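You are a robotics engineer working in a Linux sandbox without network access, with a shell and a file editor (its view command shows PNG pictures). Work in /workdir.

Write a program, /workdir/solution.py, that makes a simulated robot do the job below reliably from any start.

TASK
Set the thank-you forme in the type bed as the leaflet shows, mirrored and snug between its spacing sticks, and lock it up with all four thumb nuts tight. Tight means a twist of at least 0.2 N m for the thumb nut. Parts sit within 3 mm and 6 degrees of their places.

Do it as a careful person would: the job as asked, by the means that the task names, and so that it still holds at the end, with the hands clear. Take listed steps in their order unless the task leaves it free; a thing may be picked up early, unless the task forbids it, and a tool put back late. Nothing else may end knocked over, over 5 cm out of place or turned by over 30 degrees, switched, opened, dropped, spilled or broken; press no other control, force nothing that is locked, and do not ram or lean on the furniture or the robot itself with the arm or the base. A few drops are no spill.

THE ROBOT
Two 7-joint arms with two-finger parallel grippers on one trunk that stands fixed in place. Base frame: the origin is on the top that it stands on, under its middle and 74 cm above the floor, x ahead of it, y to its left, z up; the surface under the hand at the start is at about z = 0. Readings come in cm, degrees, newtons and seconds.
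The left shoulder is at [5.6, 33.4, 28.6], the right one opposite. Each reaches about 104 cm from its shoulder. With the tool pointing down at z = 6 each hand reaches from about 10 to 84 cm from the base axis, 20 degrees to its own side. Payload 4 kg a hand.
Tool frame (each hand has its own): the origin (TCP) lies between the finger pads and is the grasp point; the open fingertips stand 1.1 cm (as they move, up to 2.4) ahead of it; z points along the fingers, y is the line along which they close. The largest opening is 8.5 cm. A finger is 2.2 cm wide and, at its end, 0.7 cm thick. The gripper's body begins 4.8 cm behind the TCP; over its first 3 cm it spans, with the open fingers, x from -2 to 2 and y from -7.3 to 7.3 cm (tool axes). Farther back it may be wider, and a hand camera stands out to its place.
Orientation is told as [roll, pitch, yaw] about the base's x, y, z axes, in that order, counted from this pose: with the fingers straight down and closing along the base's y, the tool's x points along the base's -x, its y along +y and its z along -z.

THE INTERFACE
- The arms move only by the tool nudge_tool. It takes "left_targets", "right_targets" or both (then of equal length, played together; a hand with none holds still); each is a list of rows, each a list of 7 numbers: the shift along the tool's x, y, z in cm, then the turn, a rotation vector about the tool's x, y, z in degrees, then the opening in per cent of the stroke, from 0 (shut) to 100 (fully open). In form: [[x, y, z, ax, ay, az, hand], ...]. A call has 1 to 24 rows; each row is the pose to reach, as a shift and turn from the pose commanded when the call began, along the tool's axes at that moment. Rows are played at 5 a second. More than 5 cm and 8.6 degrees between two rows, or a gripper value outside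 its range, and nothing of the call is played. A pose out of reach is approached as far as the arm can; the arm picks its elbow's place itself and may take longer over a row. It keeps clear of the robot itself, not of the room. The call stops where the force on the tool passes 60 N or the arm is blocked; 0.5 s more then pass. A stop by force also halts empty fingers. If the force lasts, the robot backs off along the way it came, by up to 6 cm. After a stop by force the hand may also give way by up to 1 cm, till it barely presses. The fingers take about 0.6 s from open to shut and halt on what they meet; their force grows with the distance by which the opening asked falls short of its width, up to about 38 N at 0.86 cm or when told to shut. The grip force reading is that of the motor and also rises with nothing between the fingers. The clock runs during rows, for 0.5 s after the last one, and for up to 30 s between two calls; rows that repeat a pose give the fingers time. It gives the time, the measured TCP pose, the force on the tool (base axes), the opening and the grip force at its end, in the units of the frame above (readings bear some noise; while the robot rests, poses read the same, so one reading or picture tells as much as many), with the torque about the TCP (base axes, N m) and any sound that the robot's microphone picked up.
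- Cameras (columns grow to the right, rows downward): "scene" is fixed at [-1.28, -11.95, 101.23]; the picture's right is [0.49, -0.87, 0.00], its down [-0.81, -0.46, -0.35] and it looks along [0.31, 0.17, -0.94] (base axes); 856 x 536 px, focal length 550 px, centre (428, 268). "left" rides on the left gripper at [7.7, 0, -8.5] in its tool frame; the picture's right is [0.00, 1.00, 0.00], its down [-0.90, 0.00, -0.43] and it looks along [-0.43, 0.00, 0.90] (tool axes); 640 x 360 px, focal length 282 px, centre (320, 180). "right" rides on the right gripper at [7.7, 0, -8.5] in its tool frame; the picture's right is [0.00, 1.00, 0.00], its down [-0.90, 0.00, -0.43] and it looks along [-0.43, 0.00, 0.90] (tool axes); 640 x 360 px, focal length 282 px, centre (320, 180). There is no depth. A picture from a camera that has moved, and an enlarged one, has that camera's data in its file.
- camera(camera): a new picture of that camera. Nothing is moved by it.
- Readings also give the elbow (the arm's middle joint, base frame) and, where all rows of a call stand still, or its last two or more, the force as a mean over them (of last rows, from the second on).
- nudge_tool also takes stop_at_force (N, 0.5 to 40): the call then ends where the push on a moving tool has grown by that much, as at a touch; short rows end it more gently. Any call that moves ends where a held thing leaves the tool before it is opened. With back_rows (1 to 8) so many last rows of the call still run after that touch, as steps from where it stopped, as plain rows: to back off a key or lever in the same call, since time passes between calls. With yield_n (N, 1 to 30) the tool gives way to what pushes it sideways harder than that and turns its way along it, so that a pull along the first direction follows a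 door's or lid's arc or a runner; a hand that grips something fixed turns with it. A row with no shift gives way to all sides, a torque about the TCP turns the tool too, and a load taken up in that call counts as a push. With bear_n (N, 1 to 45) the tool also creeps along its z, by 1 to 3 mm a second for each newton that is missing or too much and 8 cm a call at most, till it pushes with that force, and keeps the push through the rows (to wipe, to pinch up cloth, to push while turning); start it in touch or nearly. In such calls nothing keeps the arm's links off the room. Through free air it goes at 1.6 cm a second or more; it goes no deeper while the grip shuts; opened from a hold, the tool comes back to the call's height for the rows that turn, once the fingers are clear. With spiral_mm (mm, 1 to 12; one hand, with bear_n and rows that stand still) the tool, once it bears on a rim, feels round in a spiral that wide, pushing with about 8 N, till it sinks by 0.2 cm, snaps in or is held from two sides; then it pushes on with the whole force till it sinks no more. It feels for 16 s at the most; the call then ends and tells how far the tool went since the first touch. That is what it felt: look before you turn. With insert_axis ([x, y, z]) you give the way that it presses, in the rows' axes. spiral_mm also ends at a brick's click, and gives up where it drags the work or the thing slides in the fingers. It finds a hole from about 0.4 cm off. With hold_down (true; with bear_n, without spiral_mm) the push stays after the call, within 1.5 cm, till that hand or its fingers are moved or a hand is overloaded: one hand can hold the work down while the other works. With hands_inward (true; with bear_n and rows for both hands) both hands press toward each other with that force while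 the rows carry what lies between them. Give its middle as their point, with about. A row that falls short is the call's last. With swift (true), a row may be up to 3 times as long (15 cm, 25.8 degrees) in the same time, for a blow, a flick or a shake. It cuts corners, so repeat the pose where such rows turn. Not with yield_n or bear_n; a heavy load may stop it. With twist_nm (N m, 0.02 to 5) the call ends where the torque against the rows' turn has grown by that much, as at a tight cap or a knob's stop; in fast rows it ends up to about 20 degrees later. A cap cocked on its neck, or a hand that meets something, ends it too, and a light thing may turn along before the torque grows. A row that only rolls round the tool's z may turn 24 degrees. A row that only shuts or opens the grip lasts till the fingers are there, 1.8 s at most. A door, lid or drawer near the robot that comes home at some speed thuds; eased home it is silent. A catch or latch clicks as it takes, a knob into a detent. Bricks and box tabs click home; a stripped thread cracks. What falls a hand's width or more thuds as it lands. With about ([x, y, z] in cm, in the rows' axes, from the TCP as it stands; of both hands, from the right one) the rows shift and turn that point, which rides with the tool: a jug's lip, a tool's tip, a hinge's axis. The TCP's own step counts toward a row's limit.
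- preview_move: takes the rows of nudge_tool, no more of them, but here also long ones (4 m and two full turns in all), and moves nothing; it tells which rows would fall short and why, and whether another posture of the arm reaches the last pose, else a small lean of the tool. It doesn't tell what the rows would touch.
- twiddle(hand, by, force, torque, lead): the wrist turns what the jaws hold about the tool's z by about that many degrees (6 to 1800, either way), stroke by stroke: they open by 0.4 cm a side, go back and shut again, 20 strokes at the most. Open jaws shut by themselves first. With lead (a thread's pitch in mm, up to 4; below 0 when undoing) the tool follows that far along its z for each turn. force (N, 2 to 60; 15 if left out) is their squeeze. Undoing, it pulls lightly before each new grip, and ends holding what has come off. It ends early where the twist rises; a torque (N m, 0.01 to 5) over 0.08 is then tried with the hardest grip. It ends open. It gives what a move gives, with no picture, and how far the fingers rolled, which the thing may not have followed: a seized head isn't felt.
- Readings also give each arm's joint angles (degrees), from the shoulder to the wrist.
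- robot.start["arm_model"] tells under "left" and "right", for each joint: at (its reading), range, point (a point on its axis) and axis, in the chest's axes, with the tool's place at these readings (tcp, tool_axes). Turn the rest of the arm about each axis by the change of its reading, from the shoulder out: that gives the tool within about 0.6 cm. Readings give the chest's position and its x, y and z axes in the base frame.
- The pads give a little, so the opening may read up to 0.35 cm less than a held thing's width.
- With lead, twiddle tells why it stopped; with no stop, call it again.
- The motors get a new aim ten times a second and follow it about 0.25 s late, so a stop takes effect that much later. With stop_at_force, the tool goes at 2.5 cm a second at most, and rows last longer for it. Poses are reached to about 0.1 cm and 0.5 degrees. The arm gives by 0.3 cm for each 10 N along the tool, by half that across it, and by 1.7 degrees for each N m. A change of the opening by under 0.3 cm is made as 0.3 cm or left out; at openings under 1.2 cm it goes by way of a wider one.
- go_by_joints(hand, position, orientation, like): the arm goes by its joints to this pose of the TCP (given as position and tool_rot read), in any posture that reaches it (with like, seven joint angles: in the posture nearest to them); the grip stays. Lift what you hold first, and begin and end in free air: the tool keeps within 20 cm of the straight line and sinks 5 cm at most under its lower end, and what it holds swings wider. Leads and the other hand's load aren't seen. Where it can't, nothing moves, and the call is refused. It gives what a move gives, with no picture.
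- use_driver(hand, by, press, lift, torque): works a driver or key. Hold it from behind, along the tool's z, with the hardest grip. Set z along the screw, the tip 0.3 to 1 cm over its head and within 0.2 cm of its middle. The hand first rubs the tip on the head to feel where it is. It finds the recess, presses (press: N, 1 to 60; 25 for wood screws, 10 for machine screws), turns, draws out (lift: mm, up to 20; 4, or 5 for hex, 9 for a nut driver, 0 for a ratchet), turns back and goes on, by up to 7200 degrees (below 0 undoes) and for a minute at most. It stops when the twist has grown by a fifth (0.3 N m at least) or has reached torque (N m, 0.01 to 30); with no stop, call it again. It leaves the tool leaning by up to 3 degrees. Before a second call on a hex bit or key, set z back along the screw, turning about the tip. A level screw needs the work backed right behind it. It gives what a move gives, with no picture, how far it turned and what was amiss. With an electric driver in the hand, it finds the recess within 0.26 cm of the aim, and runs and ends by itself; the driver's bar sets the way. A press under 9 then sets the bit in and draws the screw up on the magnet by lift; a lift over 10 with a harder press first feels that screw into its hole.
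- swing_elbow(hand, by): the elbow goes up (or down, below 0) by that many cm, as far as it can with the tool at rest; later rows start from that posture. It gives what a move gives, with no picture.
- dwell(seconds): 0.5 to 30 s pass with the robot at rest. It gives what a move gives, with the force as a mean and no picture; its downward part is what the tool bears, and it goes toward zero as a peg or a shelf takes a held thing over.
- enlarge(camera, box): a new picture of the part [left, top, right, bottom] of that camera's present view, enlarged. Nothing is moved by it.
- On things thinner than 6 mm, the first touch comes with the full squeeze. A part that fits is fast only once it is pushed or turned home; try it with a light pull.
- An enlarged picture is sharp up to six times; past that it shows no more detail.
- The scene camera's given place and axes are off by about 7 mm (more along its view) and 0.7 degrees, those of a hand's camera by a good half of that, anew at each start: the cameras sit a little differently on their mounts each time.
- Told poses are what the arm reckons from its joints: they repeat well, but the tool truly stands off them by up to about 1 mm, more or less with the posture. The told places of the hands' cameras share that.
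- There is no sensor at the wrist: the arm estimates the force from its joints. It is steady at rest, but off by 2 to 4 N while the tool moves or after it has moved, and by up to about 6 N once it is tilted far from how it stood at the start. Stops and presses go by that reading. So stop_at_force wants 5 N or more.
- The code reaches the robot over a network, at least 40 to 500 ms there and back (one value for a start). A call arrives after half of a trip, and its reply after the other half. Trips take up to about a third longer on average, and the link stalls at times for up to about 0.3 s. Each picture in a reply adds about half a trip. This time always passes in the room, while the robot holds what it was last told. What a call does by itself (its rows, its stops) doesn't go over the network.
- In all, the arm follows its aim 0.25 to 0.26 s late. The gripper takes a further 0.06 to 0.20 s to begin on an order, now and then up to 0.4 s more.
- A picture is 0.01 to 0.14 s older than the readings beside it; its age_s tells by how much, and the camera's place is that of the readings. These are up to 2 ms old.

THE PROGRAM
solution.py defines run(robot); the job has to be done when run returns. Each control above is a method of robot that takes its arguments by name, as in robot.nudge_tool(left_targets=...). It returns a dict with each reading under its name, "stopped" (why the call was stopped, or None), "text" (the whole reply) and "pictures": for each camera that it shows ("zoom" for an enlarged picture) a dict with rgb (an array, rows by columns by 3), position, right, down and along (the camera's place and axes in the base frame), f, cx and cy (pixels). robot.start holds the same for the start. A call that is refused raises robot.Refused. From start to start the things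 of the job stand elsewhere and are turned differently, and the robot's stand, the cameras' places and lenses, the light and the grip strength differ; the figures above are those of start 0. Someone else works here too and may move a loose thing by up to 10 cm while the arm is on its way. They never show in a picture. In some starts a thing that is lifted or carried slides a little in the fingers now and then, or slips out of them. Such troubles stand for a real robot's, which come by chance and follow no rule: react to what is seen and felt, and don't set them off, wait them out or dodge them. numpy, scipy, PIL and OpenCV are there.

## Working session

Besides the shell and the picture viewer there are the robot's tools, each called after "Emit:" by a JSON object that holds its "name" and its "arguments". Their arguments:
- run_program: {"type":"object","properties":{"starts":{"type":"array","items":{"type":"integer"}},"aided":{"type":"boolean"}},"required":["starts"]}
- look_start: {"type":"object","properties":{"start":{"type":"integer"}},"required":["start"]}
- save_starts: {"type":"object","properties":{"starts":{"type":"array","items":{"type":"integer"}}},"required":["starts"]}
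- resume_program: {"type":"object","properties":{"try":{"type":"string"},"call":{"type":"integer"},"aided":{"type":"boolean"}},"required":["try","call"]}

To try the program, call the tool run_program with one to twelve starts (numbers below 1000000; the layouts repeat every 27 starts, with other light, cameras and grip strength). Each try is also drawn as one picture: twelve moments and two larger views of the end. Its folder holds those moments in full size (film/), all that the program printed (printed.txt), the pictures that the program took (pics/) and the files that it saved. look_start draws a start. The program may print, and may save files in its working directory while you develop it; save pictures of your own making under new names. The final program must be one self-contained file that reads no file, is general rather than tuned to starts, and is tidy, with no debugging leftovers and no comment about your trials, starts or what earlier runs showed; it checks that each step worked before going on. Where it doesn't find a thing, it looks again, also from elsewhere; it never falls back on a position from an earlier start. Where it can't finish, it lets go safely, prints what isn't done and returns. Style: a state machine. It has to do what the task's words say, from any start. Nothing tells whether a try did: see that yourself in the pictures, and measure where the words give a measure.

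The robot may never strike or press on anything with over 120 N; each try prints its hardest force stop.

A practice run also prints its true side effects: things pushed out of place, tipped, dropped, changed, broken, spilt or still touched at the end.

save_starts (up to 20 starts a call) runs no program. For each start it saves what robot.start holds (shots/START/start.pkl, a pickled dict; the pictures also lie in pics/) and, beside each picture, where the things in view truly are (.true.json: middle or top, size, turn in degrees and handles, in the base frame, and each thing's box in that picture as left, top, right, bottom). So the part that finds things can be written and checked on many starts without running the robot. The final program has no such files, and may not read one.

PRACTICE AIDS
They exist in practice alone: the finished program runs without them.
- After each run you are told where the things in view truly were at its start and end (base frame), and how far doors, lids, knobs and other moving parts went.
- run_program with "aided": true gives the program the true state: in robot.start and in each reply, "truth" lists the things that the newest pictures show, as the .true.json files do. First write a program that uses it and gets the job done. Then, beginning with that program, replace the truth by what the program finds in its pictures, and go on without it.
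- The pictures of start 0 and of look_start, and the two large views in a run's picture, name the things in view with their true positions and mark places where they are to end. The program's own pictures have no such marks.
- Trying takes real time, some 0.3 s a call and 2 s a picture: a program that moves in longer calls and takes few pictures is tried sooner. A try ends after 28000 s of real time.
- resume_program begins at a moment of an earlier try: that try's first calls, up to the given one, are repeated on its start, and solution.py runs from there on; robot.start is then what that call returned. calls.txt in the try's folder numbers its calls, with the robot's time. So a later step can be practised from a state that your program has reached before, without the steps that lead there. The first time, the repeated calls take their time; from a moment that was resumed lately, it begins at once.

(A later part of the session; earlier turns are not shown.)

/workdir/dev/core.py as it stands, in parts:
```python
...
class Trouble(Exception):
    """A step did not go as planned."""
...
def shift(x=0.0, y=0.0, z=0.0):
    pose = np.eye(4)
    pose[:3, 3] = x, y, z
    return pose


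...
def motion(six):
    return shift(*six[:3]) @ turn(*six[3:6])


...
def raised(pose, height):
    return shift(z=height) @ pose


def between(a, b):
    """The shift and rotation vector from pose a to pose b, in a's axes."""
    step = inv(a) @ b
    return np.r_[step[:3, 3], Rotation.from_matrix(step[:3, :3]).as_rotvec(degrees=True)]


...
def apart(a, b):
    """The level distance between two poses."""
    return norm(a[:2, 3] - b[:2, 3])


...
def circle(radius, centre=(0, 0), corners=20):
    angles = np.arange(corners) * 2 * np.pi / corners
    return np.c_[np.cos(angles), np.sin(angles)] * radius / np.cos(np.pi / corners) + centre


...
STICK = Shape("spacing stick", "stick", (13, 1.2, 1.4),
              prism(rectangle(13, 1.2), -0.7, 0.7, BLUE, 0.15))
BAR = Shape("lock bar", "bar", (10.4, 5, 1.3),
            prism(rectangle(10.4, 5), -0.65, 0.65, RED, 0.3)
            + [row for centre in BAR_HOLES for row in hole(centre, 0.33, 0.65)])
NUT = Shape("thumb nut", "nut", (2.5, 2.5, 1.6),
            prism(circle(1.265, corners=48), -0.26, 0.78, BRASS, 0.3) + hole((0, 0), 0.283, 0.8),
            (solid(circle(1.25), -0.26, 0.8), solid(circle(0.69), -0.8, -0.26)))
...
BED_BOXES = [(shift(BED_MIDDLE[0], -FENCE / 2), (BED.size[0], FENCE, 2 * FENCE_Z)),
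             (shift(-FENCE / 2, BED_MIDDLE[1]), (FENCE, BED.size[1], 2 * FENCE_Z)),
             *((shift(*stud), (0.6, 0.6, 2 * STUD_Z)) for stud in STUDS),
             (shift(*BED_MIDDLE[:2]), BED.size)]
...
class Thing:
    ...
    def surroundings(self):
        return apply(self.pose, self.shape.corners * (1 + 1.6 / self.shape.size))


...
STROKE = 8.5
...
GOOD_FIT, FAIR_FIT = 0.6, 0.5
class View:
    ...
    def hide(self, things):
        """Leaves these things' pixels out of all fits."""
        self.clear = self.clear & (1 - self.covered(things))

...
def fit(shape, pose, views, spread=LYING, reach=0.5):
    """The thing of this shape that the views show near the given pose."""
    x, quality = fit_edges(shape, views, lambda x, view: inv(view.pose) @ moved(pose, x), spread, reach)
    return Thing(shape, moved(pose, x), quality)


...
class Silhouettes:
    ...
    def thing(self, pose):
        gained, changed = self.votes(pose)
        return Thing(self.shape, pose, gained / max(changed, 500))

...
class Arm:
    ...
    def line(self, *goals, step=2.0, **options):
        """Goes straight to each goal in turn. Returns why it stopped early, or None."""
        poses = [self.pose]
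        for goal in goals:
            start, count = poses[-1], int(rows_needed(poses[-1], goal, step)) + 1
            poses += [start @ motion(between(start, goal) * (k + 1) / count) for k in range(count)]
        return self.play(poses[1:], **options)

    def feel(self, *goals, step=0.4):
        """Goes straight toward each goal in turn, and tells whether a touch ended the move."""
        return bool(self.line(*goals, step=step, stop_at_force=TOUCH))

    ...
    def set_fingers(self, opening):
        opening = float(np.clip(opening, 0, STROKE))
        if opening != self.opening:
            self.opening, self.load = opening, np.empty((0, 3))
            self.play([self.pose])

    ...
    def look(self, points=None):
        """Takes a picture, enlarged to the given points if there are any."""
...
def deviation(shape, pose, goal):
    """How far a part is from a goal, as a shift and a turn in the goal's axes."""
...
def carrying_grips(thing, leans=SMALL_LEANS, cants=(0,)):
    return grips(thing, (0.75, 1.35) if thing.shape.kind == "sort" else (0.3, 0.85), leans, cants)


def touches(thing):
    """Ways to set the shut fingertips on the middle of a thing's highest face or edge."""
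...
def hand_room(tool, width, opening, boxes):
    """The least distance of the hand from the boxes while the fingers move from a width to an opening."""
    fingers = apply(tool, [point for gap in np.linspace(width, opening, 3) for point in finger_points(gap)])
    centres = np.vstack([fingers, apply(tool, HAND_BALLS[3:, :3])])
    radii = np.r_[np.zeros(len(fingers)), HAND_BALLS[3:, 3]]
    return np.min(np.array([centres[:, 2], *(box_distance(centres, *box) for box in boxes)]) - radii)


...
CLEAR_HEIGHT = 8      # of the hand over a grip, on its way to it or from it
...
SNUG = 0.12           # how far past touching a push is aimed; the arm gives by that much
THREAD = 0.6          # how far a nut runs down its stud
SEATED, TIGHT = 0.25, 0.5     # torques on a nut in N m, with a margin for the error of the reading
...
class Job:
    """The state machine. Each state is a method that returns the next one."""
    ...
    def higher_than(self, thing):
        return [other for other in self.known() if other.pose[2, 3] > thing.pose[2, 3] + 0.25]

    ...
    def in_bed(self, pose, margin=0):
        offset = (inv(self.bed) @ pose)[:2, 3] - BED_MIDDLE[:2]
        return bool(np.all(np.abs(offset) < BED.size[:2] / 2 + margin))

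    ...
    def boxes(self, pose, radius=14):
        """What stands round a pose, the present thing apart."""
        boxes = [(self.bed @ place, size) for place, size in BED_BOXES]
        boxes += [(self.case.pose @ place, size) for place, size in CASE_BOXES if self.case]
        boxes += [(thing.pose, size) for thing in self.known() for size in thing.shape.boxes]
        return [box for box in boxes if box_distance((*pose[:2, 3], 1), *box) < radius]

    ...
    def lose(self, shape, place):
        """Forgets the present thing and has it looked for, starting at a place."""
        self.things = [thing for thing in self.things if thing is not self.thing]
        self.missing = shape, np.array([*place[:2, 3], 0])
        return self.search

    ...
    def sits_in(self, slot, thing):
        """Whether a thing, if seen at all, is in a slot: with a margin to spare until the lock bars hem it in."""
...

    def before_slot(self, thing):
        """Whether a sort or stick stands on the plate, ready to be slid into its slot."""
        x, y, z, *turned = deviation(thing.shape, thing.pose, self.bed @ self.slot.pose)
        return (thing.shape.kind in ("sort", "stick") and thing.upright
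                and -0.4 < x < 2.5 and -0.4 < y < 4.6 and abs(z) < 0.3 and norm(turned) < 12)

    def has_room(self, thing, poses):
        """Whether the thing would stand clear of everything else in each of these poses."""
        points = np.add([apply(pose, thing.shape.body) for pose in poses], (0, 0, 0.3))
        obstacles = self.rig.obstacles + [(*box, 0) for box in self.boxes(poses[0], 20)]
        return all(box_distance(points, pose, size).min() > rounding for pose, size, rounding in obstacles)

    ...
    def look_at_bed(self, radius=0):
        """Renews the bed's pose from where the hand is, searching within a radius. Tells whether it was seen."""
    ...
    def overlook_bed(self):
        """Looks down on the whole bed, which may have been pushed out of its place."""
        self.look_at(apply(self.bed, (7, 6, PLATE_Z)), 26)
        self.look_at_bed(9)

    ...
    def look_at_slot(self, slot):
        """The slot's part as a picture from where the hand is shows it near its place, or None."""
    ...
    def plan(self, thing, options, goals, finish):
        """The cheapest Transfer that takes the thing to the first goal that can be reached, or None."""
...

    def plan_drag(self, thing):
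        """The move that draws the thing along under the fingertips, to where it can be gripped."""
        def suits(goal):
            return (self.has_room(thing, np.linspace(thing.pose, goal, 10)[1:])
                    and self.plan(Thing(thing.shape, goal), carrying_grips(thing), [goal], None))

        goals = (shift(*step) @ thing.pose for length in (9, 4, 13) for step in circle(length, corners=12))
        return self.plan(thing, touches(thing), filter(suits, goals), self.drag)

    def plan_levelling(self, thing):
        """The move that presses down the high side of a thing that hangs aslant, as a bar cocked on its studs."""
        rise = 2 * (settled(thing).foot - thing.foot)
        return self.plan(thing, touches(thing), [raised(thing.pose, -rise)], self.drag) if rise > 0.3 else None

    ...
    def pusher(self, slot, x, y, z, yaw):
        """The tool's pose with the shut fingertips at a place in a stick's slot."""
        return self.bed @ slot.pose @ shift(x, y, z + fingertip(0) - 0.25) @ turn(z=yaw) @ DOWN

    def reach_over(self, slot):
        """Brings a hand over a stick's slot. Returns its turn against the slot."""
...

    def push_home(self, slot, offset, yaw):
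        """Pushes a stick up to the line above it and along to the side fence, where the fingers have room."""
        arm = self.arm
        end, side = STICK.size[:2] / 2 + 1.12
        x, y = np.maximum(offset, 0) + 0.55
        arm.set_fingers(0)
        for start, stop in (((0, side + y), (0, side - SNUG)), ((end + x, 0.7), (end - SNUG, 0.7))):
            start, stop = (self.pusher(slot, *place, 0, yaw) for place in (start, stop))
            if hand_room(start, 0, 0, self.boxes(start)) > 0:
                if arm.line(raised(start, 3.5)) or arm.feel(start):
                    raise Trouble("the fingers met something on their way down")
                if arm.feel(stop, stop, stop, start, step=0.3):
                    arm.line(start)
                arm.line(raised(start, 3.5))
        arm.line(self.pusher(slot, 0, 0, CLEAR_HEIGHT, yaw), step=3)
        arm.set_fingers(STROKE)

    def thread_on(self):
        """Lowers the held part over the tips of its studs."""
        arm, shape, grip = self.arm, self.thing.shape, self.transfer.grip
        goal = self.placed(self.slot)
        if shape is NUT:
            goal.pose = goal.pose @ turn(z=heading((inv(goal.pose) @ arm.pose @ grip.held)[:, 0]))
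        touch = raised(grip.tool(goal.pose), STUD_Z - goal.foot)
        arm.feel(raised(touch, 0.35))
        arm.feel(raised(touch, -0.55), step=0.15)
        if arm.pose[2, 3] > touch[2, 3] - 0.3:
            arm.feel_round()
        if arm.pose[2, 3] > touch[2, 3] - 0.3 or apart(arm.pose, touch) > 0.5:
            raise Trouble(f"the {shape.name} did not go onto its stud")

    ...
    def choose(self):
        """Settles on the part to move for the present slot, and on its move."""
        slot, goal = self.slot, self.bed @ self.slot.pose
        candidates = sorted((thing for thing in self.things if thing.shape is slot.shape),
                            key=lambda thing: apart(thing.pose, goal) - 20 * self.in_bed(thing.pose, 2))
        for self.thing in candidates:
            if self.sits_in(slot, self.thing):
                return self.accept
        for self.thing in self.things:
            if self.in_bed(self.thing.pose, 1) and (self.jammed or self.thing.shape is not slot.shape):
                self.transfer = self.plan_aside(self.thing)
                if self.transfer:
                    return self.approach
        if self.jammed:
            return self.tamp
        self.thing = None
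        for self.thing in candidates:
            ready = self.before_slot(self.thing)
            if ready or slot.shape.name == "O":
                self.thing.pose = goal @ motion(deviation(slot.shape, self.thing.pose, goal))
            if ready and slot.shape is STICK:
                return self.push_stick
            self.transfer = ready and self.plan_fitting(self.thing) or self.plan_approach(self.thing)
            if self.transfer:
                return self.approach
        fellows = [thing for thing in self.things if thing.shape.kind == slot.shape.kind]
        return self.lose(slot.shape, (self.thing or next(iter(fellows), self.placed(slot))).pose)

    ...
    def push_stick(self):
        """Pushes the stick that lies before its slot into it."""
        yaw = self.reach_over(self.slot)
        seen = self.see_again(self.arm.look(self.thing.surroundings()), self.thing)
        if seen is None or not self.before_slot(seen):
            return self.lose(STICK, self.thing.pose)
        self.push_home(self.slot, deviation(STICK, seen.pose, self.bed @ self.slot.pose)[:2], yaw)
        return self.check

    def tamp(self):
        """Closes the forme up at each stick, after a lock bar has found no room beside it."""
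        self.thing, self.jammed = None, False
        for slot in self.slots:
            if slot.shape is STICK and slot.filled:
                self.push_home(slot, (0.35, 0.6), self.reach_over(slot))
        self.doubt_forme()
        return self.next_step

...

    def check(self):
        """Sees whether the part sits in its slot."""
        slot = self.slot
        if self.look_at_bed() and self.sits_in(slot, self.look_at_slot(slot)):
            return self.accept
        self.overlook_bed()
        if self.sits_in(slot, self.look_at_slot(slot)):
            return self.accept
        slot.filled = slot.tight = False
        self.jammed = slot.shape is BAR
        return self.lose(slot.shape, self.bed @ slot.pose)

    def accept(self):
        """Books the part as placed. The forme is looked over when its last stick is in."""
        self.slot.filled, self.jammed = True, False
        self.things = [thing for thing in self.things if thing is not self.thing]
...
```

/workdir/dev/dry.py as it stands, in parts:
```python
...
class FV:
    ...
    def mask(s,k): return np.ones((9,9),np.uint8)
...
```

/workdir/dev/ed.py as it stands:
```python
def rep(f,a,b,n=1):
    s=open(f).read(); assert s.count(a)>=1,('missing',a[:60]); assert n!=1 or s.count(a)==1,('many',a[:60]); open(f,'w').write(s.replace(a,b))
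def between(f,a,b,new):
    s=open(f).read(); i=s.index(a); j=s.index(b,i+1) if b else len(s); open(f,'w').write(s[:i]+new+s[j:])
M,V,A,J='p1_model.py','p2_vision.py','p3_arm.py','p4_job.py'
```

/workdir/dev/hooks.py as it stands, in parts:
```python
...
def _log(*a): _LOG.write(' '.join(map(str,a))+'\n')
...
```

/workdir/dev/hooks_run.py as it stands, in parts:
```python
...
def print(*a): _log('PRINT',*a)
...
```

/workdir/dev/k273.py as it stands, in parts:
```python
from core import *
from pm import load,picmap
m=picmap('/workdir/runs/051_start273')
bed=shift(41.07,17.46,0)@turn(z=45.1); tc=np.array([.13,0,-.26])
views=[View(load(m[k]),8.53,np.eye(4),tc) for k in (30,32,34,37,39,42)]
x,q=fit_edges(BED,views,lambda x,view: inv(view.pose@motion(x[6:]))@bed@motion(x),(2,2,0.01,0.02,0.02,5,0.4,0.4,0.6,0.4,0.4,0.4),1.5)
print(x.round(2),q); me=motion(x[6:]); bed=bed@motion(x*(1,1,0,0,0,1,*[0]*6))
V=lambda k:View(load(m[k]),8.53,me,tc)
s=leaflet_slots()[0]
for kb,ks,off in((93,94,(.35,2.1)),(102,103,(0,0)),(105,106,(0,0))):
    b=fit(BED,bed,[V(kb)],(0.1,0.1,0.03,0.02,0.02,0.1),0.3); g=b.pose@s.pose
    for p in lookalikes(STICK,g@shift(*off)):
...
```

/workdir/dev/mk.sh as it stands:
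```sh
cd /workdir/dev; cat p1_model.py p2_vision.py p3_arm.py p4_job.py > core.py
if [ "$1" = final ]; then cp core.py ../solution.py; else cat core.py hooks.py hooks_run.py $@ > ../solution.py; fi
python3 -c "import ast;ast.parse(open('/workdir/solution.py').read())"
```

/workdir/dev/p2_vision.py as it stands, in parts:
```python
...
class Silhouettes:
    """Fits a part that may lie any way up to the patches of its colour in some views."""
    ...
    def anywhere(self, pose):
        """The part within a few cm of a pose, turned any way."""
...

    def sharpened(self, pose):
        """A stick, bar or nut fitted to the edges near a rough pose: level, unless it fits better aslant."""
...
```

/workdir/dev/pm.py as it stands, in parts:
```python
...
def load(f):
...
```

View /workdir/v/pm.png

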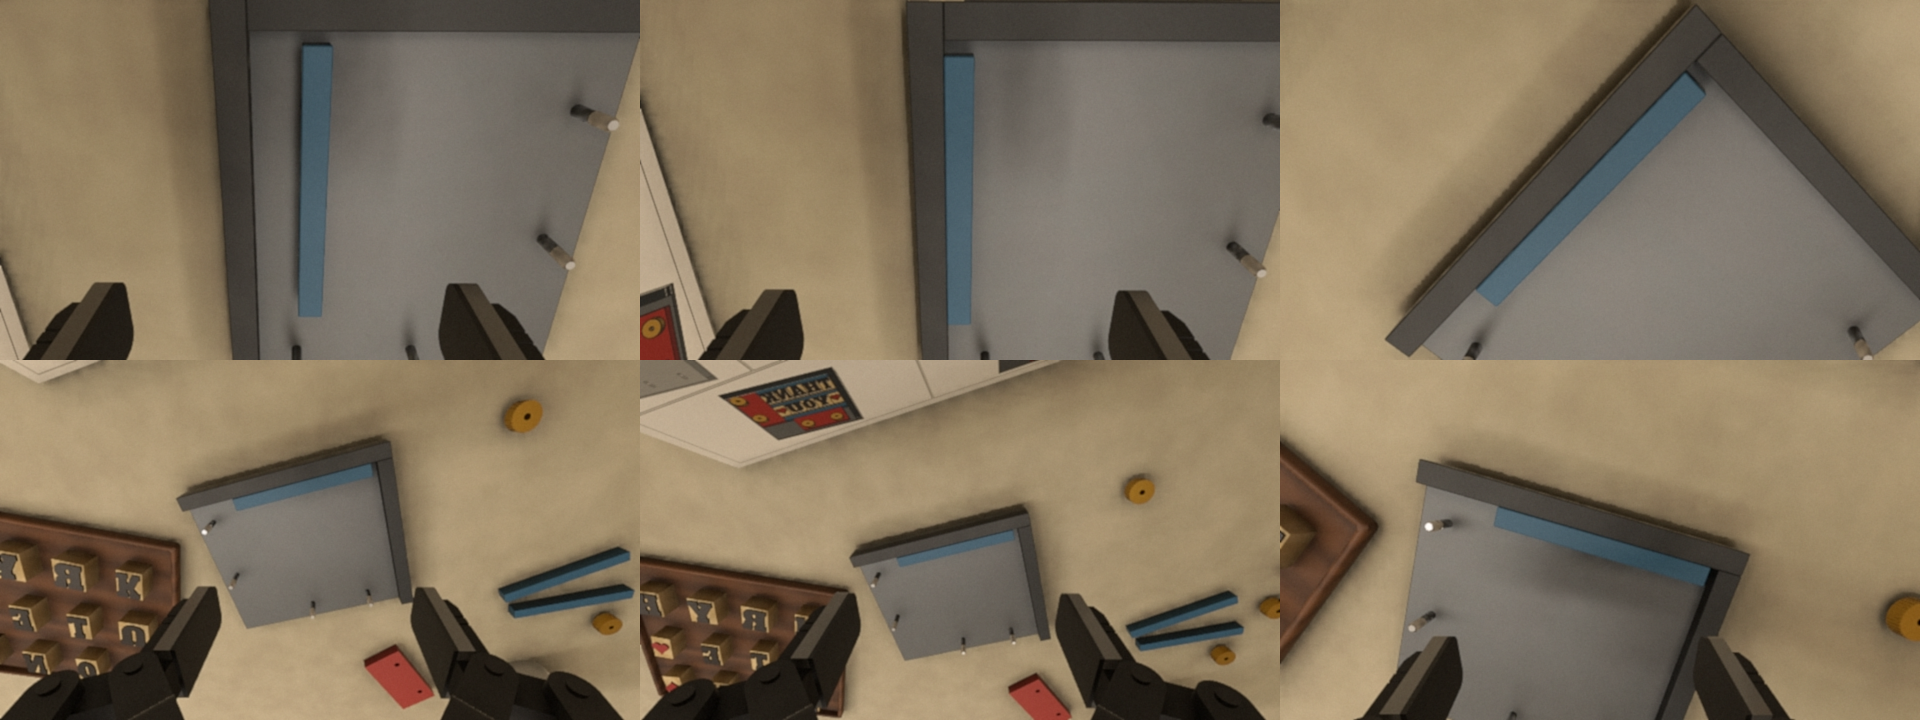

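```bash
cd /workdir/dev; sed -n 285,372p p2_vision.py; cat >> k273.py <<'E'
print('examine')
views=[V(k) for k in (110,112,114)]
g=bed@s.pose; sup=[(bed@p,z) for p,z in BED_BOXES]
S=Silhouettes(STICK,views,[],sup); t=S.anywhere(g@shift(.6)); print(between(g,t.pose).round(2),t.quality)
t=S.sharpened(t.pose); print(between(g,t.pose).round(2),t.quality)
for v in views: print((inv(g)@v.pose)[:3,3].round(1))
E
python3 k273.py | sed -n '/examine/,$p'
```

```text
    for rivals in match_glyphs(view, centre, radius, floor):
        fits = []
        for match in rivals:
            pose = match.pose.copy()
            base = floor(pose)
            pose[:3, 3] = view.ground(view.project(pose[:3, 3]), base + SORT_HEIGHT - RELIEF)
            pose[2, 3] = base + SORT_HEIGHT / 2
            thing = fit(match.shape, pose, [view], reach=0.15)
            thing.quality *= max(rival.quality for rival in rivals if rival.shape is match.shape)
            fits.append(thing)
        things.append(max(fits, key=lambda thing: thing.quality))
    return [thing for thing in things if thing.quality > FAIR_FIT
            and view.shows(apply(thing.pose, thing.shape.corners[1::2])).all()]


CUBE_TURNS = [turn(*vector) for vector in Rotation.create_group("O").as_rotvec(degrees=True)]


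class Silhouettes:
    """Fits a part that may lie any way up to the patches of its colour in some views."""

    def __init__(self, shape, views, known, supports):
        self.shape, self.views, self.supports = shape, views, supports
        self.random = np.random.default_rng(0)
        self.known = [view.paint(np.zeros_like(view.clear), known) for view in views]
        self.sure = [view.mask(shape.kind) for view in views]
        self.against = [view.clear & (1 - (sure | view.mask(f"maybe {shape.kind}")))
                        for view, sure in zip(views, self.sure)]

    def votes(self, pose):
        """How many more pixels are explained with the part at this pose, and how many change."""
        gained = changed = 0
        for view, known, sure, against in zip(self.views, self.known, self.sure, self.against):
            painted = view.paint(known.copy(), [Thing(self.shape, pose)])
            change = (painted ^ known) & (sure | against)
            count = cv2.countNonZero(change)
            gained += count - 2 * cv2.countNonZero(change & (painted ^ sure))
            changed += count
        return gained, changed

    def gap(self, pose):
        """How far the part floats over what it could rest on."""
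        points = apply(pose, self.shape.body)
        return np.min(points[:, 2] - levels(points, self.supports))

    def score(self, pose):
        gained, gap = self.votes(pose)[0], self.gap(pose)
        return gained - abs(gained) * (0.3 * max(-gap, 0) + 0.1 * np.clip(gap, 0, 0.6))

    def climb(self, pose, spread, steps):
        best = self.score(pose)
        for scale in np.geomspace(1, 0.05, steps):
            trial = moved(pose, self.random.normal(size=6) * spread * scale * (self.random.random(6) < 0.5))
            if self.random.random() < 0.3 and spread[2]:
                trial = raised(trial, -self.gap(trial))
            score = self.score(trial)
            if score > best:
                best, pose = score, trial
        return pose

    def thing(self, pose):
        gained, changed = self.votes(pose)
        return Thing(self.shape, pose, gained / max(changed, 500))

    def near(self, pose):
        """The part close to a known pose."""
        return self.thing(self.climb(pose, (0.4, 0.4, 0, 0, 0, 8), 200))

    def anywhere(self, pose):
        """The part within a few cm of a pose, turned any way."""
        for reach in (1.5, 0.5):
            poses = [self.climb(pose @ way, [reach] * 3 + [25 * reach] * 3, 200) for way in CUBE_TURNS]
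            pose = max((self.climb(pose, [0.3] * 3 + [10] * 3, 300)
                        for pose in sorted(poses, key=self.score)[-4:]), key=self.score)
        return self.thing(pose)

    def sharpened(self, pose):
        """A stick, bar or nut fitted to the edges near a rough pose: level, unless it fits better aslant."""
        shape = self.shape
        rim = shift(z=NUT_RIM if shape is NUT else 0)
        level = shift(*(pose @ rim)[:3, 3]) @ turn(z=heading(pose[:, 0])) @ inv(rim)
        flat = best_fit(shape, lookalikes(shape, level), self.views, (1, 1, 0.3, 0.02, 0.02, 10), 0.7)
        aslant = best_fit(shape, lookalikes(shape, pose), self.views, (0.3, 0.3, 0.5, 10, 10, 10), 0.4)
        if shape is NUT and self.gap(flat.pose) < -NUT_RIM:
            flat.pose = flat.pose @ rim @ turn(x=180) @ inv(rim)
        return flat if flat.quality > aslant.quality - 0.08 else aslant


examine
[ 4.5000e-01  7.0000e-02  7.0000e-02  2.8000e-01 -1.7962e+02 -1.0950e+01] 0.8292186099568157
[ 5.5000e-01  3.0000e-02 -8.0000e-02 -0.0000e+00  0.0000e+00 -1.7996e+02] 0.6546465684810139
[ -3.6 -13.1  28.8]
[ 1.3 -2.7 20.9]
[ 7.3 10.1 20.8]
```

```bash
cd /workdir/dev; sed -i 's/(110,112,114)/(112,114,117)/' k273.py; python3 k273.py | sed -n '/examine/,$p'; awk 'NR>118{printf "%s:%s%s ",$1,substr($4,1,1),($2-t>10?"*":""); t=$2}' ../runs/051_start273/calls.txt | cut -c1-1500; ls ../runs/*/exam.pkl | wc -l; cat hooks.py | head -60
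```

```text
examine
[ 5.2000e-01  4.0000e-02  0.0000e+00  3.9000e-01 -1.7997e+02  5.0000e-02] 0.8686095024596799
[ 5.5000e-01 -1.0000e-02 -1.2000e-01  1.7000e-01 -1.7977e+02  5.1200e+00] 0.9131315814465983
[ 1.3 -2.7 20.9]
[ 7.3 10.1 20.8]
[-10.3   5.6  20.9]
119:e* 120:n 121:e 122:n 123:n 124:e 125:n 126:e 127:n 128:e 129:n 130:e 131:n 132:n 133:e 134:n* 135:e 136:n 137:e 138:n 139:n 140:e 141:n 142:e 143:n 144:e 145:n 146:e 147:n 148:n 149:e 150:n* 151:n 152:n 153:n 154:e 155:n 156:n 157:n 158:n 159:n 160:n 161:n 162:e 163:n 164:e 165:n 166:s 167:e 168:n 169:n 170:s 171:e 172:n* 173:n 174:e 175:n 176:n 177:n 178:n 179:n 180:n 181:n 182:e 183:n 184:e 185:n 186:s 187:e 188:n 189:n 190:e 191:n* 192:n 193:s 194:n 195:e 196:n 197:n 198:n 199:n 200:n 201:n 202:n 203:e 204:n 205:e 206:n 207:s 208:e 209:n 210:e 211:n* 212:n 213:e 214:n 215:n 216:n 217:n 218:n 219:n 220:n 221:s 222:e 223:n 224:e 225:n 226:e 227:n 228:e 229:n 230:s 231:e 232:n 233:n 234:e 235:n* 236:n 237:n 238:s 239:n 240:e 241:n 242:n 243:n 244:n 245:n 246:n 247:n 248:e 249:n 250:e 251:n 252:n 253:n 254:e 255:n 256:n 257:n 258:s 259:e 260:n* 261:n 262:e 263:n 264:n 265:n 266:n 267:n 268:n 269:n 270:e 271:n 272:e 273:n 274:e 275:n 276:e 277:n* 278:n 279:e 280:n 281:n 282:n 283:n 284:n 285:n 286:n 287:e 288:n 289:e 290:n 291:n 292:n 293:e 294:n 295:n 296:n 297:e 298:n* 299:n 300:e 301:n 302:n 303:n 304:n 305:n 306:n 307:n 308:e 309:n 310:e 311:n 312:s 313:e 314:n 315:n 316:s 317:e 318:n* 319:n 320:s 321:n 322:s 323:n 324:e 325:n 326:n 327:n 328:n 329:n 330:n 331:n 332:e 333:n 334:e 335:n 336:n 337:n 338:e 339:n 340:n 341:n 342:s 343:e 344:n* 345:n 346:e 347:n 348:n 349:n 350:n 351:n 352:n 353:n 354:e 355:n 356:e 357:n 358:s 359:e 360:n 361:n 362:e 363:n* 364:n 365:n 366:e
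107

# ================= development harness =================
import time as _time, pickle as _pickle, traceback as _tb
_LOG=open('log.txt','w',buffering=1); _VIEWS=[]; _N=[0]; _TRUTH=[None]; _HELD=[None]; _STATE=['']; _SNAP={}
def _log(*a): _LOG.write(' '.join(map(str,a))+'\n')
def _p(T): return '(%.2f %.2f %.2f y%.1f t%.1f)'%(*T[:3,3],heading(T[:,0]),np.degrees(np.arccos(np.clip(abs(T[2,2]),0,1))))
_call=Rig.call
def _call2(self,control,**a):
    t=_time.time(); _N[0]+=1
    try: r=_call(self,control,**a)
    except Trouble as e: _N[0]-=1; _log('   refused',e); raise
    if r.get('truth'): _TRUTH[0]=r['truth']
    h=a.get('hand') or a.get('camera') or ('left' if 'left_targets' in a else 'right')
    if 'left_position' in r:
        _log('   #%d %s %s n%d'%(_N[0],control[:5],h[0],len(a.get(h+'_targets',[]))),{k:v for k,v in a.items() if 'targets' not in k and k!='hand'} or '',*[str(r[h+'_'+k]).replace(' ','') for k in('position','tool_rot','wrist_force','finger_gap',*(('moment','gripper_force') if _STATE[0]=='tighten' else ()))],'q',np.round(r[h+'_joint angles']).astype(int)[[2,3,5,6,0,1]],'t%.0f'%r['clock'],(r['stopped'] or '')[:90],{k:v for k,v in r.items() if not k.startswith(('left','right','chest','truth','text','pictures','stopped','clock'))} or '')
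        arm=self.arms[h=='right']
        if arm.opening==0 and _TRUTH[0] and _JOB[0].thing is not None and _STATE[0] not in('push_stick','tamp','drag'):
            if _STATE[0]=='pick' and arm.holding:
                c=_JOB[0].thing.pose[:3,3]; ds=[norm(c-u['centre']) for u in _TRUTH[0]]; k=int(np.argmin(ds)); _HELD[0]=_TRUTH[0][k]['name'] if ds[k]<1.2 else None
            us=[u for u in r.get('truth') or [] if u['name']==_HELD[0]]
            if us:
                u=min(us,key=lambda u:norm(u['centre']-arm.pose[:3,3])); _log('    H',apply(inv(arm.pose),u['centre']).round(2).tolist(),'tilt',u['tilt'],'at',u['centre'],'F',r[h+'_gripper_force'])
    return r
Rig.call=_call2
_look=Arm.look
def _look2(self,points=None):
    v=_look(self,points); v.n=_N[0]
    _VIEWS.append(dict(n=_N[0],arm=self.name,gap=self.gap,err=self.mount_error,col=v.table_colour,tool=self.pose,truth=_TRUTH[0],bed=_JOB[0].bed)); _log('   #%d look'%_N[0],self.name,'f%.0f'%v.f)
    return v
Arm.look=_look2
_JOB=[None]
def _cmp(t):
    if not _TRUTH[0]: return ''
    b=min(_TRUTH[0],key=lambda u:norm(np.array(u['centre'])-t.pose[:3,3]))
    d=t.pose[:3,3]-b['centre']
    return '' if norm(d)>2 else '~%s d(%.2f %.2f %.2f) y%.0f tilt%d'%(b['name'].replace('letter ','')[:7],*d,wrap(heading(t.pose[:,0])-b['yaw']-180),b['tilt'])
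def _t(t): return '%s %s q%.2f %s'%(t.shape.name,_p(t.pose),t.quality,_cmp(t))
_ex=Job.examine
def _ex2(self,shape,pose):
    r=_ex(self,shape,pose); _log(' examined',r and (_t(r),r.pose[2,:3].round(2))); return r
Job.examine=_ex2
```

```bash
cd /workdir/dev; mkdir -p old52; cp p?_*.py old52/; cat > e53.py <<'E'
from ed import *
between(J,"    def before_slot(self, thing):","    def has_room(",'''    def before_slot(self, thing):
        """Whether a thing, if seen at all, is a sort or stick that stands ready to be slid into its slot."""
        if thing is None or thing.shape in (BAR, NUT):
            return False
        x, y, z, *turned = deviation(thing.shape, thing.pose, self.bed @ self.slot.pose)
        return (-0.4 < x < 2.5 and -0.4 < y < 4.6 and abs(z) < 0.3 and norm(turned) < 12
                and (thing.shape is not STICK or len(self.pushes(self.slot, (x, y))) == 2))

''')
between(J,"    def push_home(self, slot, offset, yaw):","    def thread_on(",'''    def pushes(self, slot, offset, yaw=0):
        """The starts and stops of the pushes that take a stick up to the line above it and along to the side fence.

        A push has the longest run-up that the fingers have room for, and is left out if they have none."""
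        end, side = STICK.size[:2] / 2 + 1.12
        found = []
        for home, way in np.array([[(0, side), (0, 1)], [(end, 0.7), (1, 0)]]):
            lengths = [*(max(way @ offset, 0) + RUN_UPS), -SNUG]
            *starts, stop = (self.pusher(slot, *(home + length * way), 0, yaw) for length in lengths)
            found += [(start, stop) for start in starts if hand_room(start, 0, 0, self.boxes(start)) > 0][:1]
        return found

    def push_home(self, slot, offset, yaw):
        """Pushes a stick that lies off its slot by an offset into it, with the shut fingers."""
        arm = self.arm
        arm.set_fingers(0)
        for start, stop in self.pushes(slot, offset, yaw):
            if arm.line(raised(start, 3.5)) or arm.feel(start):
                raise Trouble("the fingers met something on their way down")
            if arm.feel(stop, stop, stop, start, step=0.3):
                arm.line(start)
            arm.line(raised(start, 3.5))
        arm.line(self.pusher(slot, 0, 0, CLEAR_HEIGHT, yaw), step=3)
        arm.set_fingers(STROKE)

''')
rep(J,"THREAD = 0.6 ","RUN_UPS = np.array([0.55, 0.4, 0.25])     # how far short of a stick the fingers may come down to push it\nTHREAD = 0.6 ")
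between(J,"        yaw = self.reach_over(self.slot)\n        seen = self.see_again","    def tamp(",'''        yaw = self.reach_over(self.slot)
        goal = self.bed @ self.slot.pose
        view = self.arm.look(self.thing.surroundings())
        view.hide(self.higher_than(self.thing))
        seen = fit(STICK, goal @ motion(deviation(STICK, self.thing.pose, goal) * (1, 1, 0, 0, 0, 1)), [view])
        if seen.quality < FAIR_FIT:
            return self.lose(STICK, self.thing.pose)
        self.thing.pose = seen.pose
        if not self.before_slot(seen):
            return self.next_step
        self.push_home(self.slot, between(goal, seen.pose)[:2], yaw)
        return self.check

''')
between(J,"    def check(self):","        slot.filled = slot.tight = False",'''    def check(self):
        """Sees whether the part sits in its slot. A sort or stick that stands short of it gets another push."""
        slot = self.slot
        first = self.look_at_slot(slot) if self.look_at_bed() else None
        if self.sits_in(slot, first):
            return self.accept
        self.overlook_bed()
        second = self.look_at_slot(slot)
        if self.sits_in(slot, second):
            return self.accept
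        seen = max(filter(self.before_slot, (first, second)), key=lambda thing: thing.quality, default=None)
        if seen and seen.quality > GOOD_FIT:
            self.thing.pose = seen.pose
            return self.next_step
''')
rep(J,'''        fellows = [thing for thing in self.things if thing.shape.kind == slot.shape.kind]
''','''        self.thing = next(iter(candidates), None)
        fellows = [thing for thing in self.things if thing.shape.kind == slot.shape.kind]
''')
rep(J,'''            return self.tamp
        self.thing = None
''','''            return self.tamp
''')
between(J,"    def plan_drag(self, thing):","    def plan_levelling(",'''    def plan_drag(self, thing):
        """The move that draws a thing that cannot be gripped along under the fingertips, to where it can."""
        def suits(goal):
            return (self.has_room(thing, np.linspace(thing.pose, goal, 10)[1:])
                    and self.plan(Thing(thing.shape, goal), carrying_grips(thing), [goal], None))

        if suits(thing.pose) and not self.slot.failed_grips:
            return None
        goals = (shift(*step) @ thing.pose for length in (9, 4, 13) for step in circle(length, corners=12))
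        return self.plan(thing, touches(thing), filter(suits, goals), self.drag)

''')
E
python3 e53.py; awk 'length>118' p?_*.py; grep -h " plan .* drag " ../runs/*/log.txt | wc -l; grep " plan .* drag " ../runs/*/log.txt | cut -c1-140; cat dry.sh; sed -n 1,80p dry.py
```

```text
9
../runs/013_start8/log.txt: plan lock bar left drag cost 0 w0.0 open 1.4 (1.16 -15.10 3.93 y15.0 t30.0) -> (9.31 -15.41 0.65 y-61.4 t0.0) le
../runs/018_start2/log.txt: plan lock bar right drag cost 0 w0.0 open 1.4 (35.26 25.35 7.26 y60.0 t0.0) -> (36.45 24.15 0.25 y44.8 t34.6) le
../runs/019_start35/log.txt: plan lock bar left drag cost 0 w0.0 open 1.4 (1.28 -15.35 3.93 y-0.0 t30.0) -> (9.40 -15.35 0.65 y-61.3 t0.0) l
../runs/021_start11/log.txt: plan lock bar left drag cost 0 w0.0 open 1.4 (49.61 19.48 7.03 y-45.0 t0.0) -> (48.21 18.08 0.93 y135.1 t25.4) 
../runs/021_start11/log.txt: plan lock bar left drag cost 0 w0.0 open 1.4 (49.64 19.48 7.03 y-45.0 t0.0) -> (48.24 18.07 0.93 y-45.0 t25.4) 
../runs/021_start8/log.txt: plan lock bar left drag cost 0 w0.0 open 1.4 (1.10 -15.12 3.93 y15.0 t30.0) -> (9.26 -15.43 0.65 y-61.4 t0.0) le
../runs/024_start35/log.txt: plan lock bar left drag cost 0 w0.0 open 1.4 (1.31 -15.26 3.93 y-0.0 t30.0) -> (9.43 -15.26 0.65 y-61.3 t0.0) l
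../runs/024_start56/log.txt: plan spacing stick left drag cost 0 w0.0 open 1.4 (41.19 19.46 4.75 y-45.0 t0.0) -> (41.20 28.76 1.75 y45.4 t88
../runs/049_start239/log.txt: plan K left drag cost 0 w0.0 open 1.4 (40.24 31.44 5.32 y-45.0 t0.0) -> (49.82 30.67 1.60 y-92.3 t10.1) lean  
export OMP_NUM_THREADS=1 OPENBLAS_NUM_THREADS=1; python3 ${1:-dry.py} 0 1 2 3 4 5 6 7 8 9 > /tmp/a.txt 2>&1 & python3 ${1:-dry.py} 10 11 12 13 14 15 16 17 18 19 > /tmp/b.txt 2>&1; wait; cat /tmp/a.txt /tmp/b.txt
from core import *
import core,pickle,sys,time
LAY=pickle.load(open('lay.pkl','rb')); SH={x.name:x for x in [*SORTS.values(),STICK,BAR,NUT]}
class Fake:
    class Refused(Exception): pass
    def __init__(s,k):
        s.start=pickle.load(open('/workdir/shots/%d/start.pkl'%k,'rb')); s.start.pop('pictures'); s.r=dict(s.start); s.rows=0; s.minc=99; s.minup=9
    def nudge_tool(s,**a):
        h='left' if 'left_targets' in a else 'right'; arm=s.job.rig.arms[h=='right']; P=arm.pose; last=P; roll=arm.roll
        for row in a[h+'_targets']:
            p=P@motion(row); w=between(last,p); last=p; s.rows+=1
            if norm(w[:3])>5 or norm(w[3:])>8.6: raise s.Refused('row too long %s'%w.round(1))
            st=arm.stance(p); roll+=wrap(st[5]-roll); c=arm.clearance(p); s.at=s.rows if c<s.minc else s.at; s.minc=min(s.minc,c); s.upat=s.rows if links(st)[0][0]/42<s.minup else s.upat; s.minup=min(s.minup,links(st)[0][0]/42)
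            if abs(roll)>175: print('   ROLL',roll)
        r=s.r=dict(s.r); r[h+'_position']=p[:3,3]; r[h+'_tool_rot']=Rotation.from_matrix((p@inv(DOWN))[:3,:3]).as_euler('xyz',degrees=True)
        r[h+'_joint angles']=[0]*6+[-arm.side*roll]; r[h+'_elbow']=arm.shoulder+apply(turn(z=st[0]),links(st)[0]); r['stopped']=None
        r[h+'_finger_gap']=row[6]*.085 or (s.job.transfer.grip.width if s.hold else 0)
        return r
    def swing_elbow(s,**a): return s.r
    def dwell(s,**a): return s.r
    def twiddle(s,**a): return dict(s.r,stopped='torque asked')
class FV:
    def __init__(s,pose=None): s.pose=pose
    def mask(s,k): return np.ones((9,9),np.uint8)
    def project(s,p): return np.full((len(p),2),4.)
def make(k):
    f=Fake(k); j=f.job=Job(f); bed,case,T=LAY[k]; f.hold=True
    if bed is None: bed=shift(*case[:2,3])@turn(z=45)@shift(-36,-5)
    j.bed=bed; j.case=Thing(CASE,case); j.leaflet=(find_leaflet([View(pickle.load(open('/workdir/shots/%d/start.pkl'%k,'rb'))['pictures']['scene'])],bed)[0]@shift(-20*(k==12)),1); j.rig.learn_room(j.bed,*j.leaflet)
    j.things=[Thing(SH[n],p.copy()) for n,p in T if abs(p[1,3])<70 and not(n=='thumb nut' and p[1,3]>40)]; j.survey_views=[FV()]
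    for a in j.rig.arms: a.look=lambda p=None,a=a:FV(a.pose@CAMERA)
    j.look_at_bed=lambda r=0:True; j.see_again=lambda v,t:Thing(t.shape,t.pose); j.measure_hold=lambda:None; j.look_at_slot=lambda s:j.placed(s)
    return f,j
def drive(f,j,until=lambda:False):
    st=j.next_step; ev=[]
    while st and not until():
        if st==j.search and j.thing and j.transfer and j.transfer.finish==j.drag:
            ev.append('DRAG%s'%j.transfer.goal[:2,3].round()); j.things.append(Thing(j.thing.shape,j.transfer.goal)); j.transfer=None; st=j.next_step
        if st==j.search:
            if j.thing: ev.append('NOPLAN %s %s'%(j.slot.label,j.thing.pose[:3,3].round()))
            j.slot.filled=j.slot.tight=True; st=j.next_step
        if st==j.approach:
            t=j.transfer; lean=np.degrees(np.arccos(min(1,-t.grip.taking(j.thing.pose)[2,2]))); l2=np.degrees(np.arccos(min(1,-t.grip.tool(t.goal)[2,2])))
            if not j.in_bed(t.goal) or lean>1 or t.opening-t.grip.width<1.3 and t.finish!=j.slide_sort: ev.append('%s:%s%d%s%s'%(j.thing.shape.name[-3:],t.arm.name[0],round(lean),'' if j.in_bed(t.goal) else '>%d'%round(l2),'' if t.opening-t.grip.width>1.3 else '(%.1f)'%(t.opening-t.grip.width)))
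        try: st=st()
        except Trouble as e: ev.append('TROUBLE %s %s %s'%(st.__name__,j.slot.label,e)); break
    return ev
if __name__=='__main__':
  for k in map(int,sys.argv[1:]):
    t0=time.time(); f,j=make(k); ev=[]; n=[]
    for a in j.rig.arms: a.park()
    def fe(sh,views,*a): n.append(len(views)); raise StopIteration
    for arm in j.rig.arms[::-1]:
        core.fit_edges=fe; A=j.rig.arms
        class L(list):
            def __getitem__(s,i): return [arm] if isinstance(i,slice) else list.__getitem__(s,i)
        j.rig.arms=L(A)
        try: j.calibrate()
        except StopIteration: pass
        j.rig.arms=A; core.fit_edges=fit_edges
    for sp in SURVEY:
        try: j.look_at(apply(j.bed,(*sp,0)),34)
        except Trouble as e: ev.append('survey %s %s'%(apply(j.bed,(*sp,0))[:2].round(),str(e)[:12]))
    ev+=drive(f,j)
    print(k,n,'rows',f.rows,'minc %.1f@%d up %.2f@%d t%.0f'%(f.minc,f.at,f.minup,f.upat,time.time()-t0),'park',[a.pose[:2,3].round().tolist() for a in j.rig.arms][1],*ev,flush=True)
```

```bash
cd /workdir/dev; python3 - <<'E'
from ed import *
rep(J,"        if suits(thing.pose) and not self.slot.failed_grips:","        if suits(thing.pose):")
rep('dry.py',"    def mask(s,k):","    def hide(s,t): pass\n    def mask(s,k):")
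rep('dry.py',"    j.look_at_bed=lambda","    core.fit=lambda sh,p,*a,**k:Thing(sh,p,1)\n    j.look_at_bed=lambda")
E
cat > x15.py <<'E'

_ONCE=set()
def _once(*k):
    if k in _ONCE: return False
    _ONCE.add(k); return True
_pd=Job.put_down
def _pd2(self):
    if self.thing.shape is STICK and self.in_bed(self.transfer.goal) and _once('pd',self.slot):
        dx=_RNG[0].choice([0.3,0.5,0.9]); _log('INJECTED entry dx',dx)
        self.transfer.goal=self.bed@shift(dx)@inv(self.bed)@self.transfer.goal
    return _pd(self)
_pd2.__name__='put_down'; Job.put_down=_pd2
_ph=Job.push_home; _pu=Job.pushes
def _ph2(self,slot,offset,yaw):
    P=_pu(self,slot,offset,yaw)
    _log('PUSH',slot.label,np.round(offset,2),[round(apart(a,b)-SNUG,2) for a,b in P])
    if _once('ph',slot):
        how=_RNG[0].choice(['skip2','skip1','trouble','trouble']); _log('INJECTED push',how)
        self.pushes=lambda *a:P[1:] if how=='skip1' and offset[1]<0.5 else P[:1]
        try: _ph(self,slot,offset,yaw)
        finally: del self.pushes
        if how=='trouble': raise Trouble('injected')
    else: _ph(self,slot,offset,yaw)
Job.push_home=_ph2
_ss=Job.slide_sort
def _ss2(self):
    keep=self.slot.pose
    if _once('ss',self.slot) and _RNG[0].random()<0.3:
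        d=_RNG[0].uniform(0.4,0.9)*np.array([(1,0),(0,1),(.7,.7)][_RNG[0].integers(3)]); _log('INJECTED slide',d.round(2))
        self.slot.pose=keep@shift(*d)
    try: return _ss(self)
    finally: self.slot.pose=keep
_ss2.__name__='slide_sort'; Job.slide_sort=_ss2
_ns=Job.next_step
Job.next_step=lambda self: self.finish if self.slots[14].filled else _ns(self)
E
sh mk.sh x15.py; time sh dry.sh | cut -c1-170
```

```text
0 [6, 6] rows 8444 minc 1.9@2509 up 0.22@39 t20 park [16.0, -60.0] N:r5 art:r15
1 [6, 6] rows 8192 minc 0.8@2316 up 0.24@27 t24 park [35.0, -33.0] survey [-7. -1.] no camera ca ick:r0(0.6) bar:r13>10 nut:r25>25 nut:r20>20
2 [6, 6] rows 8454 minc 0.7@2505 up 0.17@2 t25 park [35.0, -33.0] bar:r21>20 nut:r20>20
3 [6, 6] rows 8405 minc 0.7@2068 up 0.21@256 t27 park [35.0, -28.0] ick:r5 bar:l25>25 nut:l30>30 nut:l10>10 nut:l15>15
4 [6, 6] rows 8686 minc 0.6@1072 up 0.18@10 t21 park [16.0, -60.0] N:r10 art:l5 art:l25 bar:r20>20 nut:r35>35
5 [6, 6] rows 8388 minc 0.4@493 up 0.22@327 t23 park [35.0, -33.0] bar:l10>10 nut:r5>5
6 [6, 6] rows 8350 minc 1.6@2431 up 0.23@310 t23 park [33.0, -43.0] bar:r0>0 nut:r10>10
7 [6, 6] rows 8301 minc 1.6@1297 up 0.11@2 t24 park [35.0, -33.0] ick:r5 H:l15 ick:r10 Y:l5 art:l5 ick:r10 nut:r5>5
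8 [6, 6] rows 8703 minc 0.6@2733 up 0.16@8 t22 park [16.0, -60.0] art:r5 bar:l30>30 DRAG[  9. -15.] bar:l15>15 nut:l5>5
9 [6, 6] rows 7978 minc 1.6@45 up 0.16@4 t17 park [33.0, -43.0] H:l15 art:l5 Y:l5 ick:l5
10 [6, 6] rows 6890 minc 0.6@2164 up 0.25@324 t16 park [33.0, -43.0] H:l5 art:l5 art:l5 ick:r20 nut:l20>20
11 [6, 6] rows 6807 minc 0.6@2343 up 0.20@333 t20 park [33.0, -43.0] bar:l13>10 nut:l15>15
12 [6, 6] rows 8370 minc -1.3@6903 up 0.15@211 t24 park [31.0, -18.0] survey [-6.  8.] no camera ca ick:r5 bar:r10>10 nut:l15>15 nut:r10>10 nut:r15>15
13 [6, 6] rows 8383 minc 0.7@2109 up 0.21@39 t21 park [16.0, -60.0] art:r5 art:r10 ick:r30 nut:r25>25
14 [6, 6] rows 6733 minc 0.9@3901 up 0.18@287 t17 park [35.0, -33.0] ick:l30
15 [6, 6] rows 6917 minc 0.7@1177 up 0.16@156 t23 park [33.0, -23.0] survey [-9. 10.] no camera ca ick:r15 bar:l15>15 nut:r15>15
16 [6, 6] rows 8192 minc 0.7@5321 up 0.15@3 t21 park [16.0, -60.0] N:l5
17 [6, 6] rows 8615 minc 1.0@5665 up 0.22@14 t23 park [16.0, -60.0] N:r10 ick:r15 nut:l5>5 nut:r35>35
18 [6, 6] rows 8342 minc 1.6@5407 up 0.19@34 t21 park [16.0, -60.0] T:r5 nut:l10>10
19 [6, 6] rows 7006 minc 0.7@5575 up 0.23@16 t18 park [16.0, -60.0] T:r5 N:r5 K:r5 art:r15
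real	3m45.743s
user	7m2.582s
sys	0m0.256s
```

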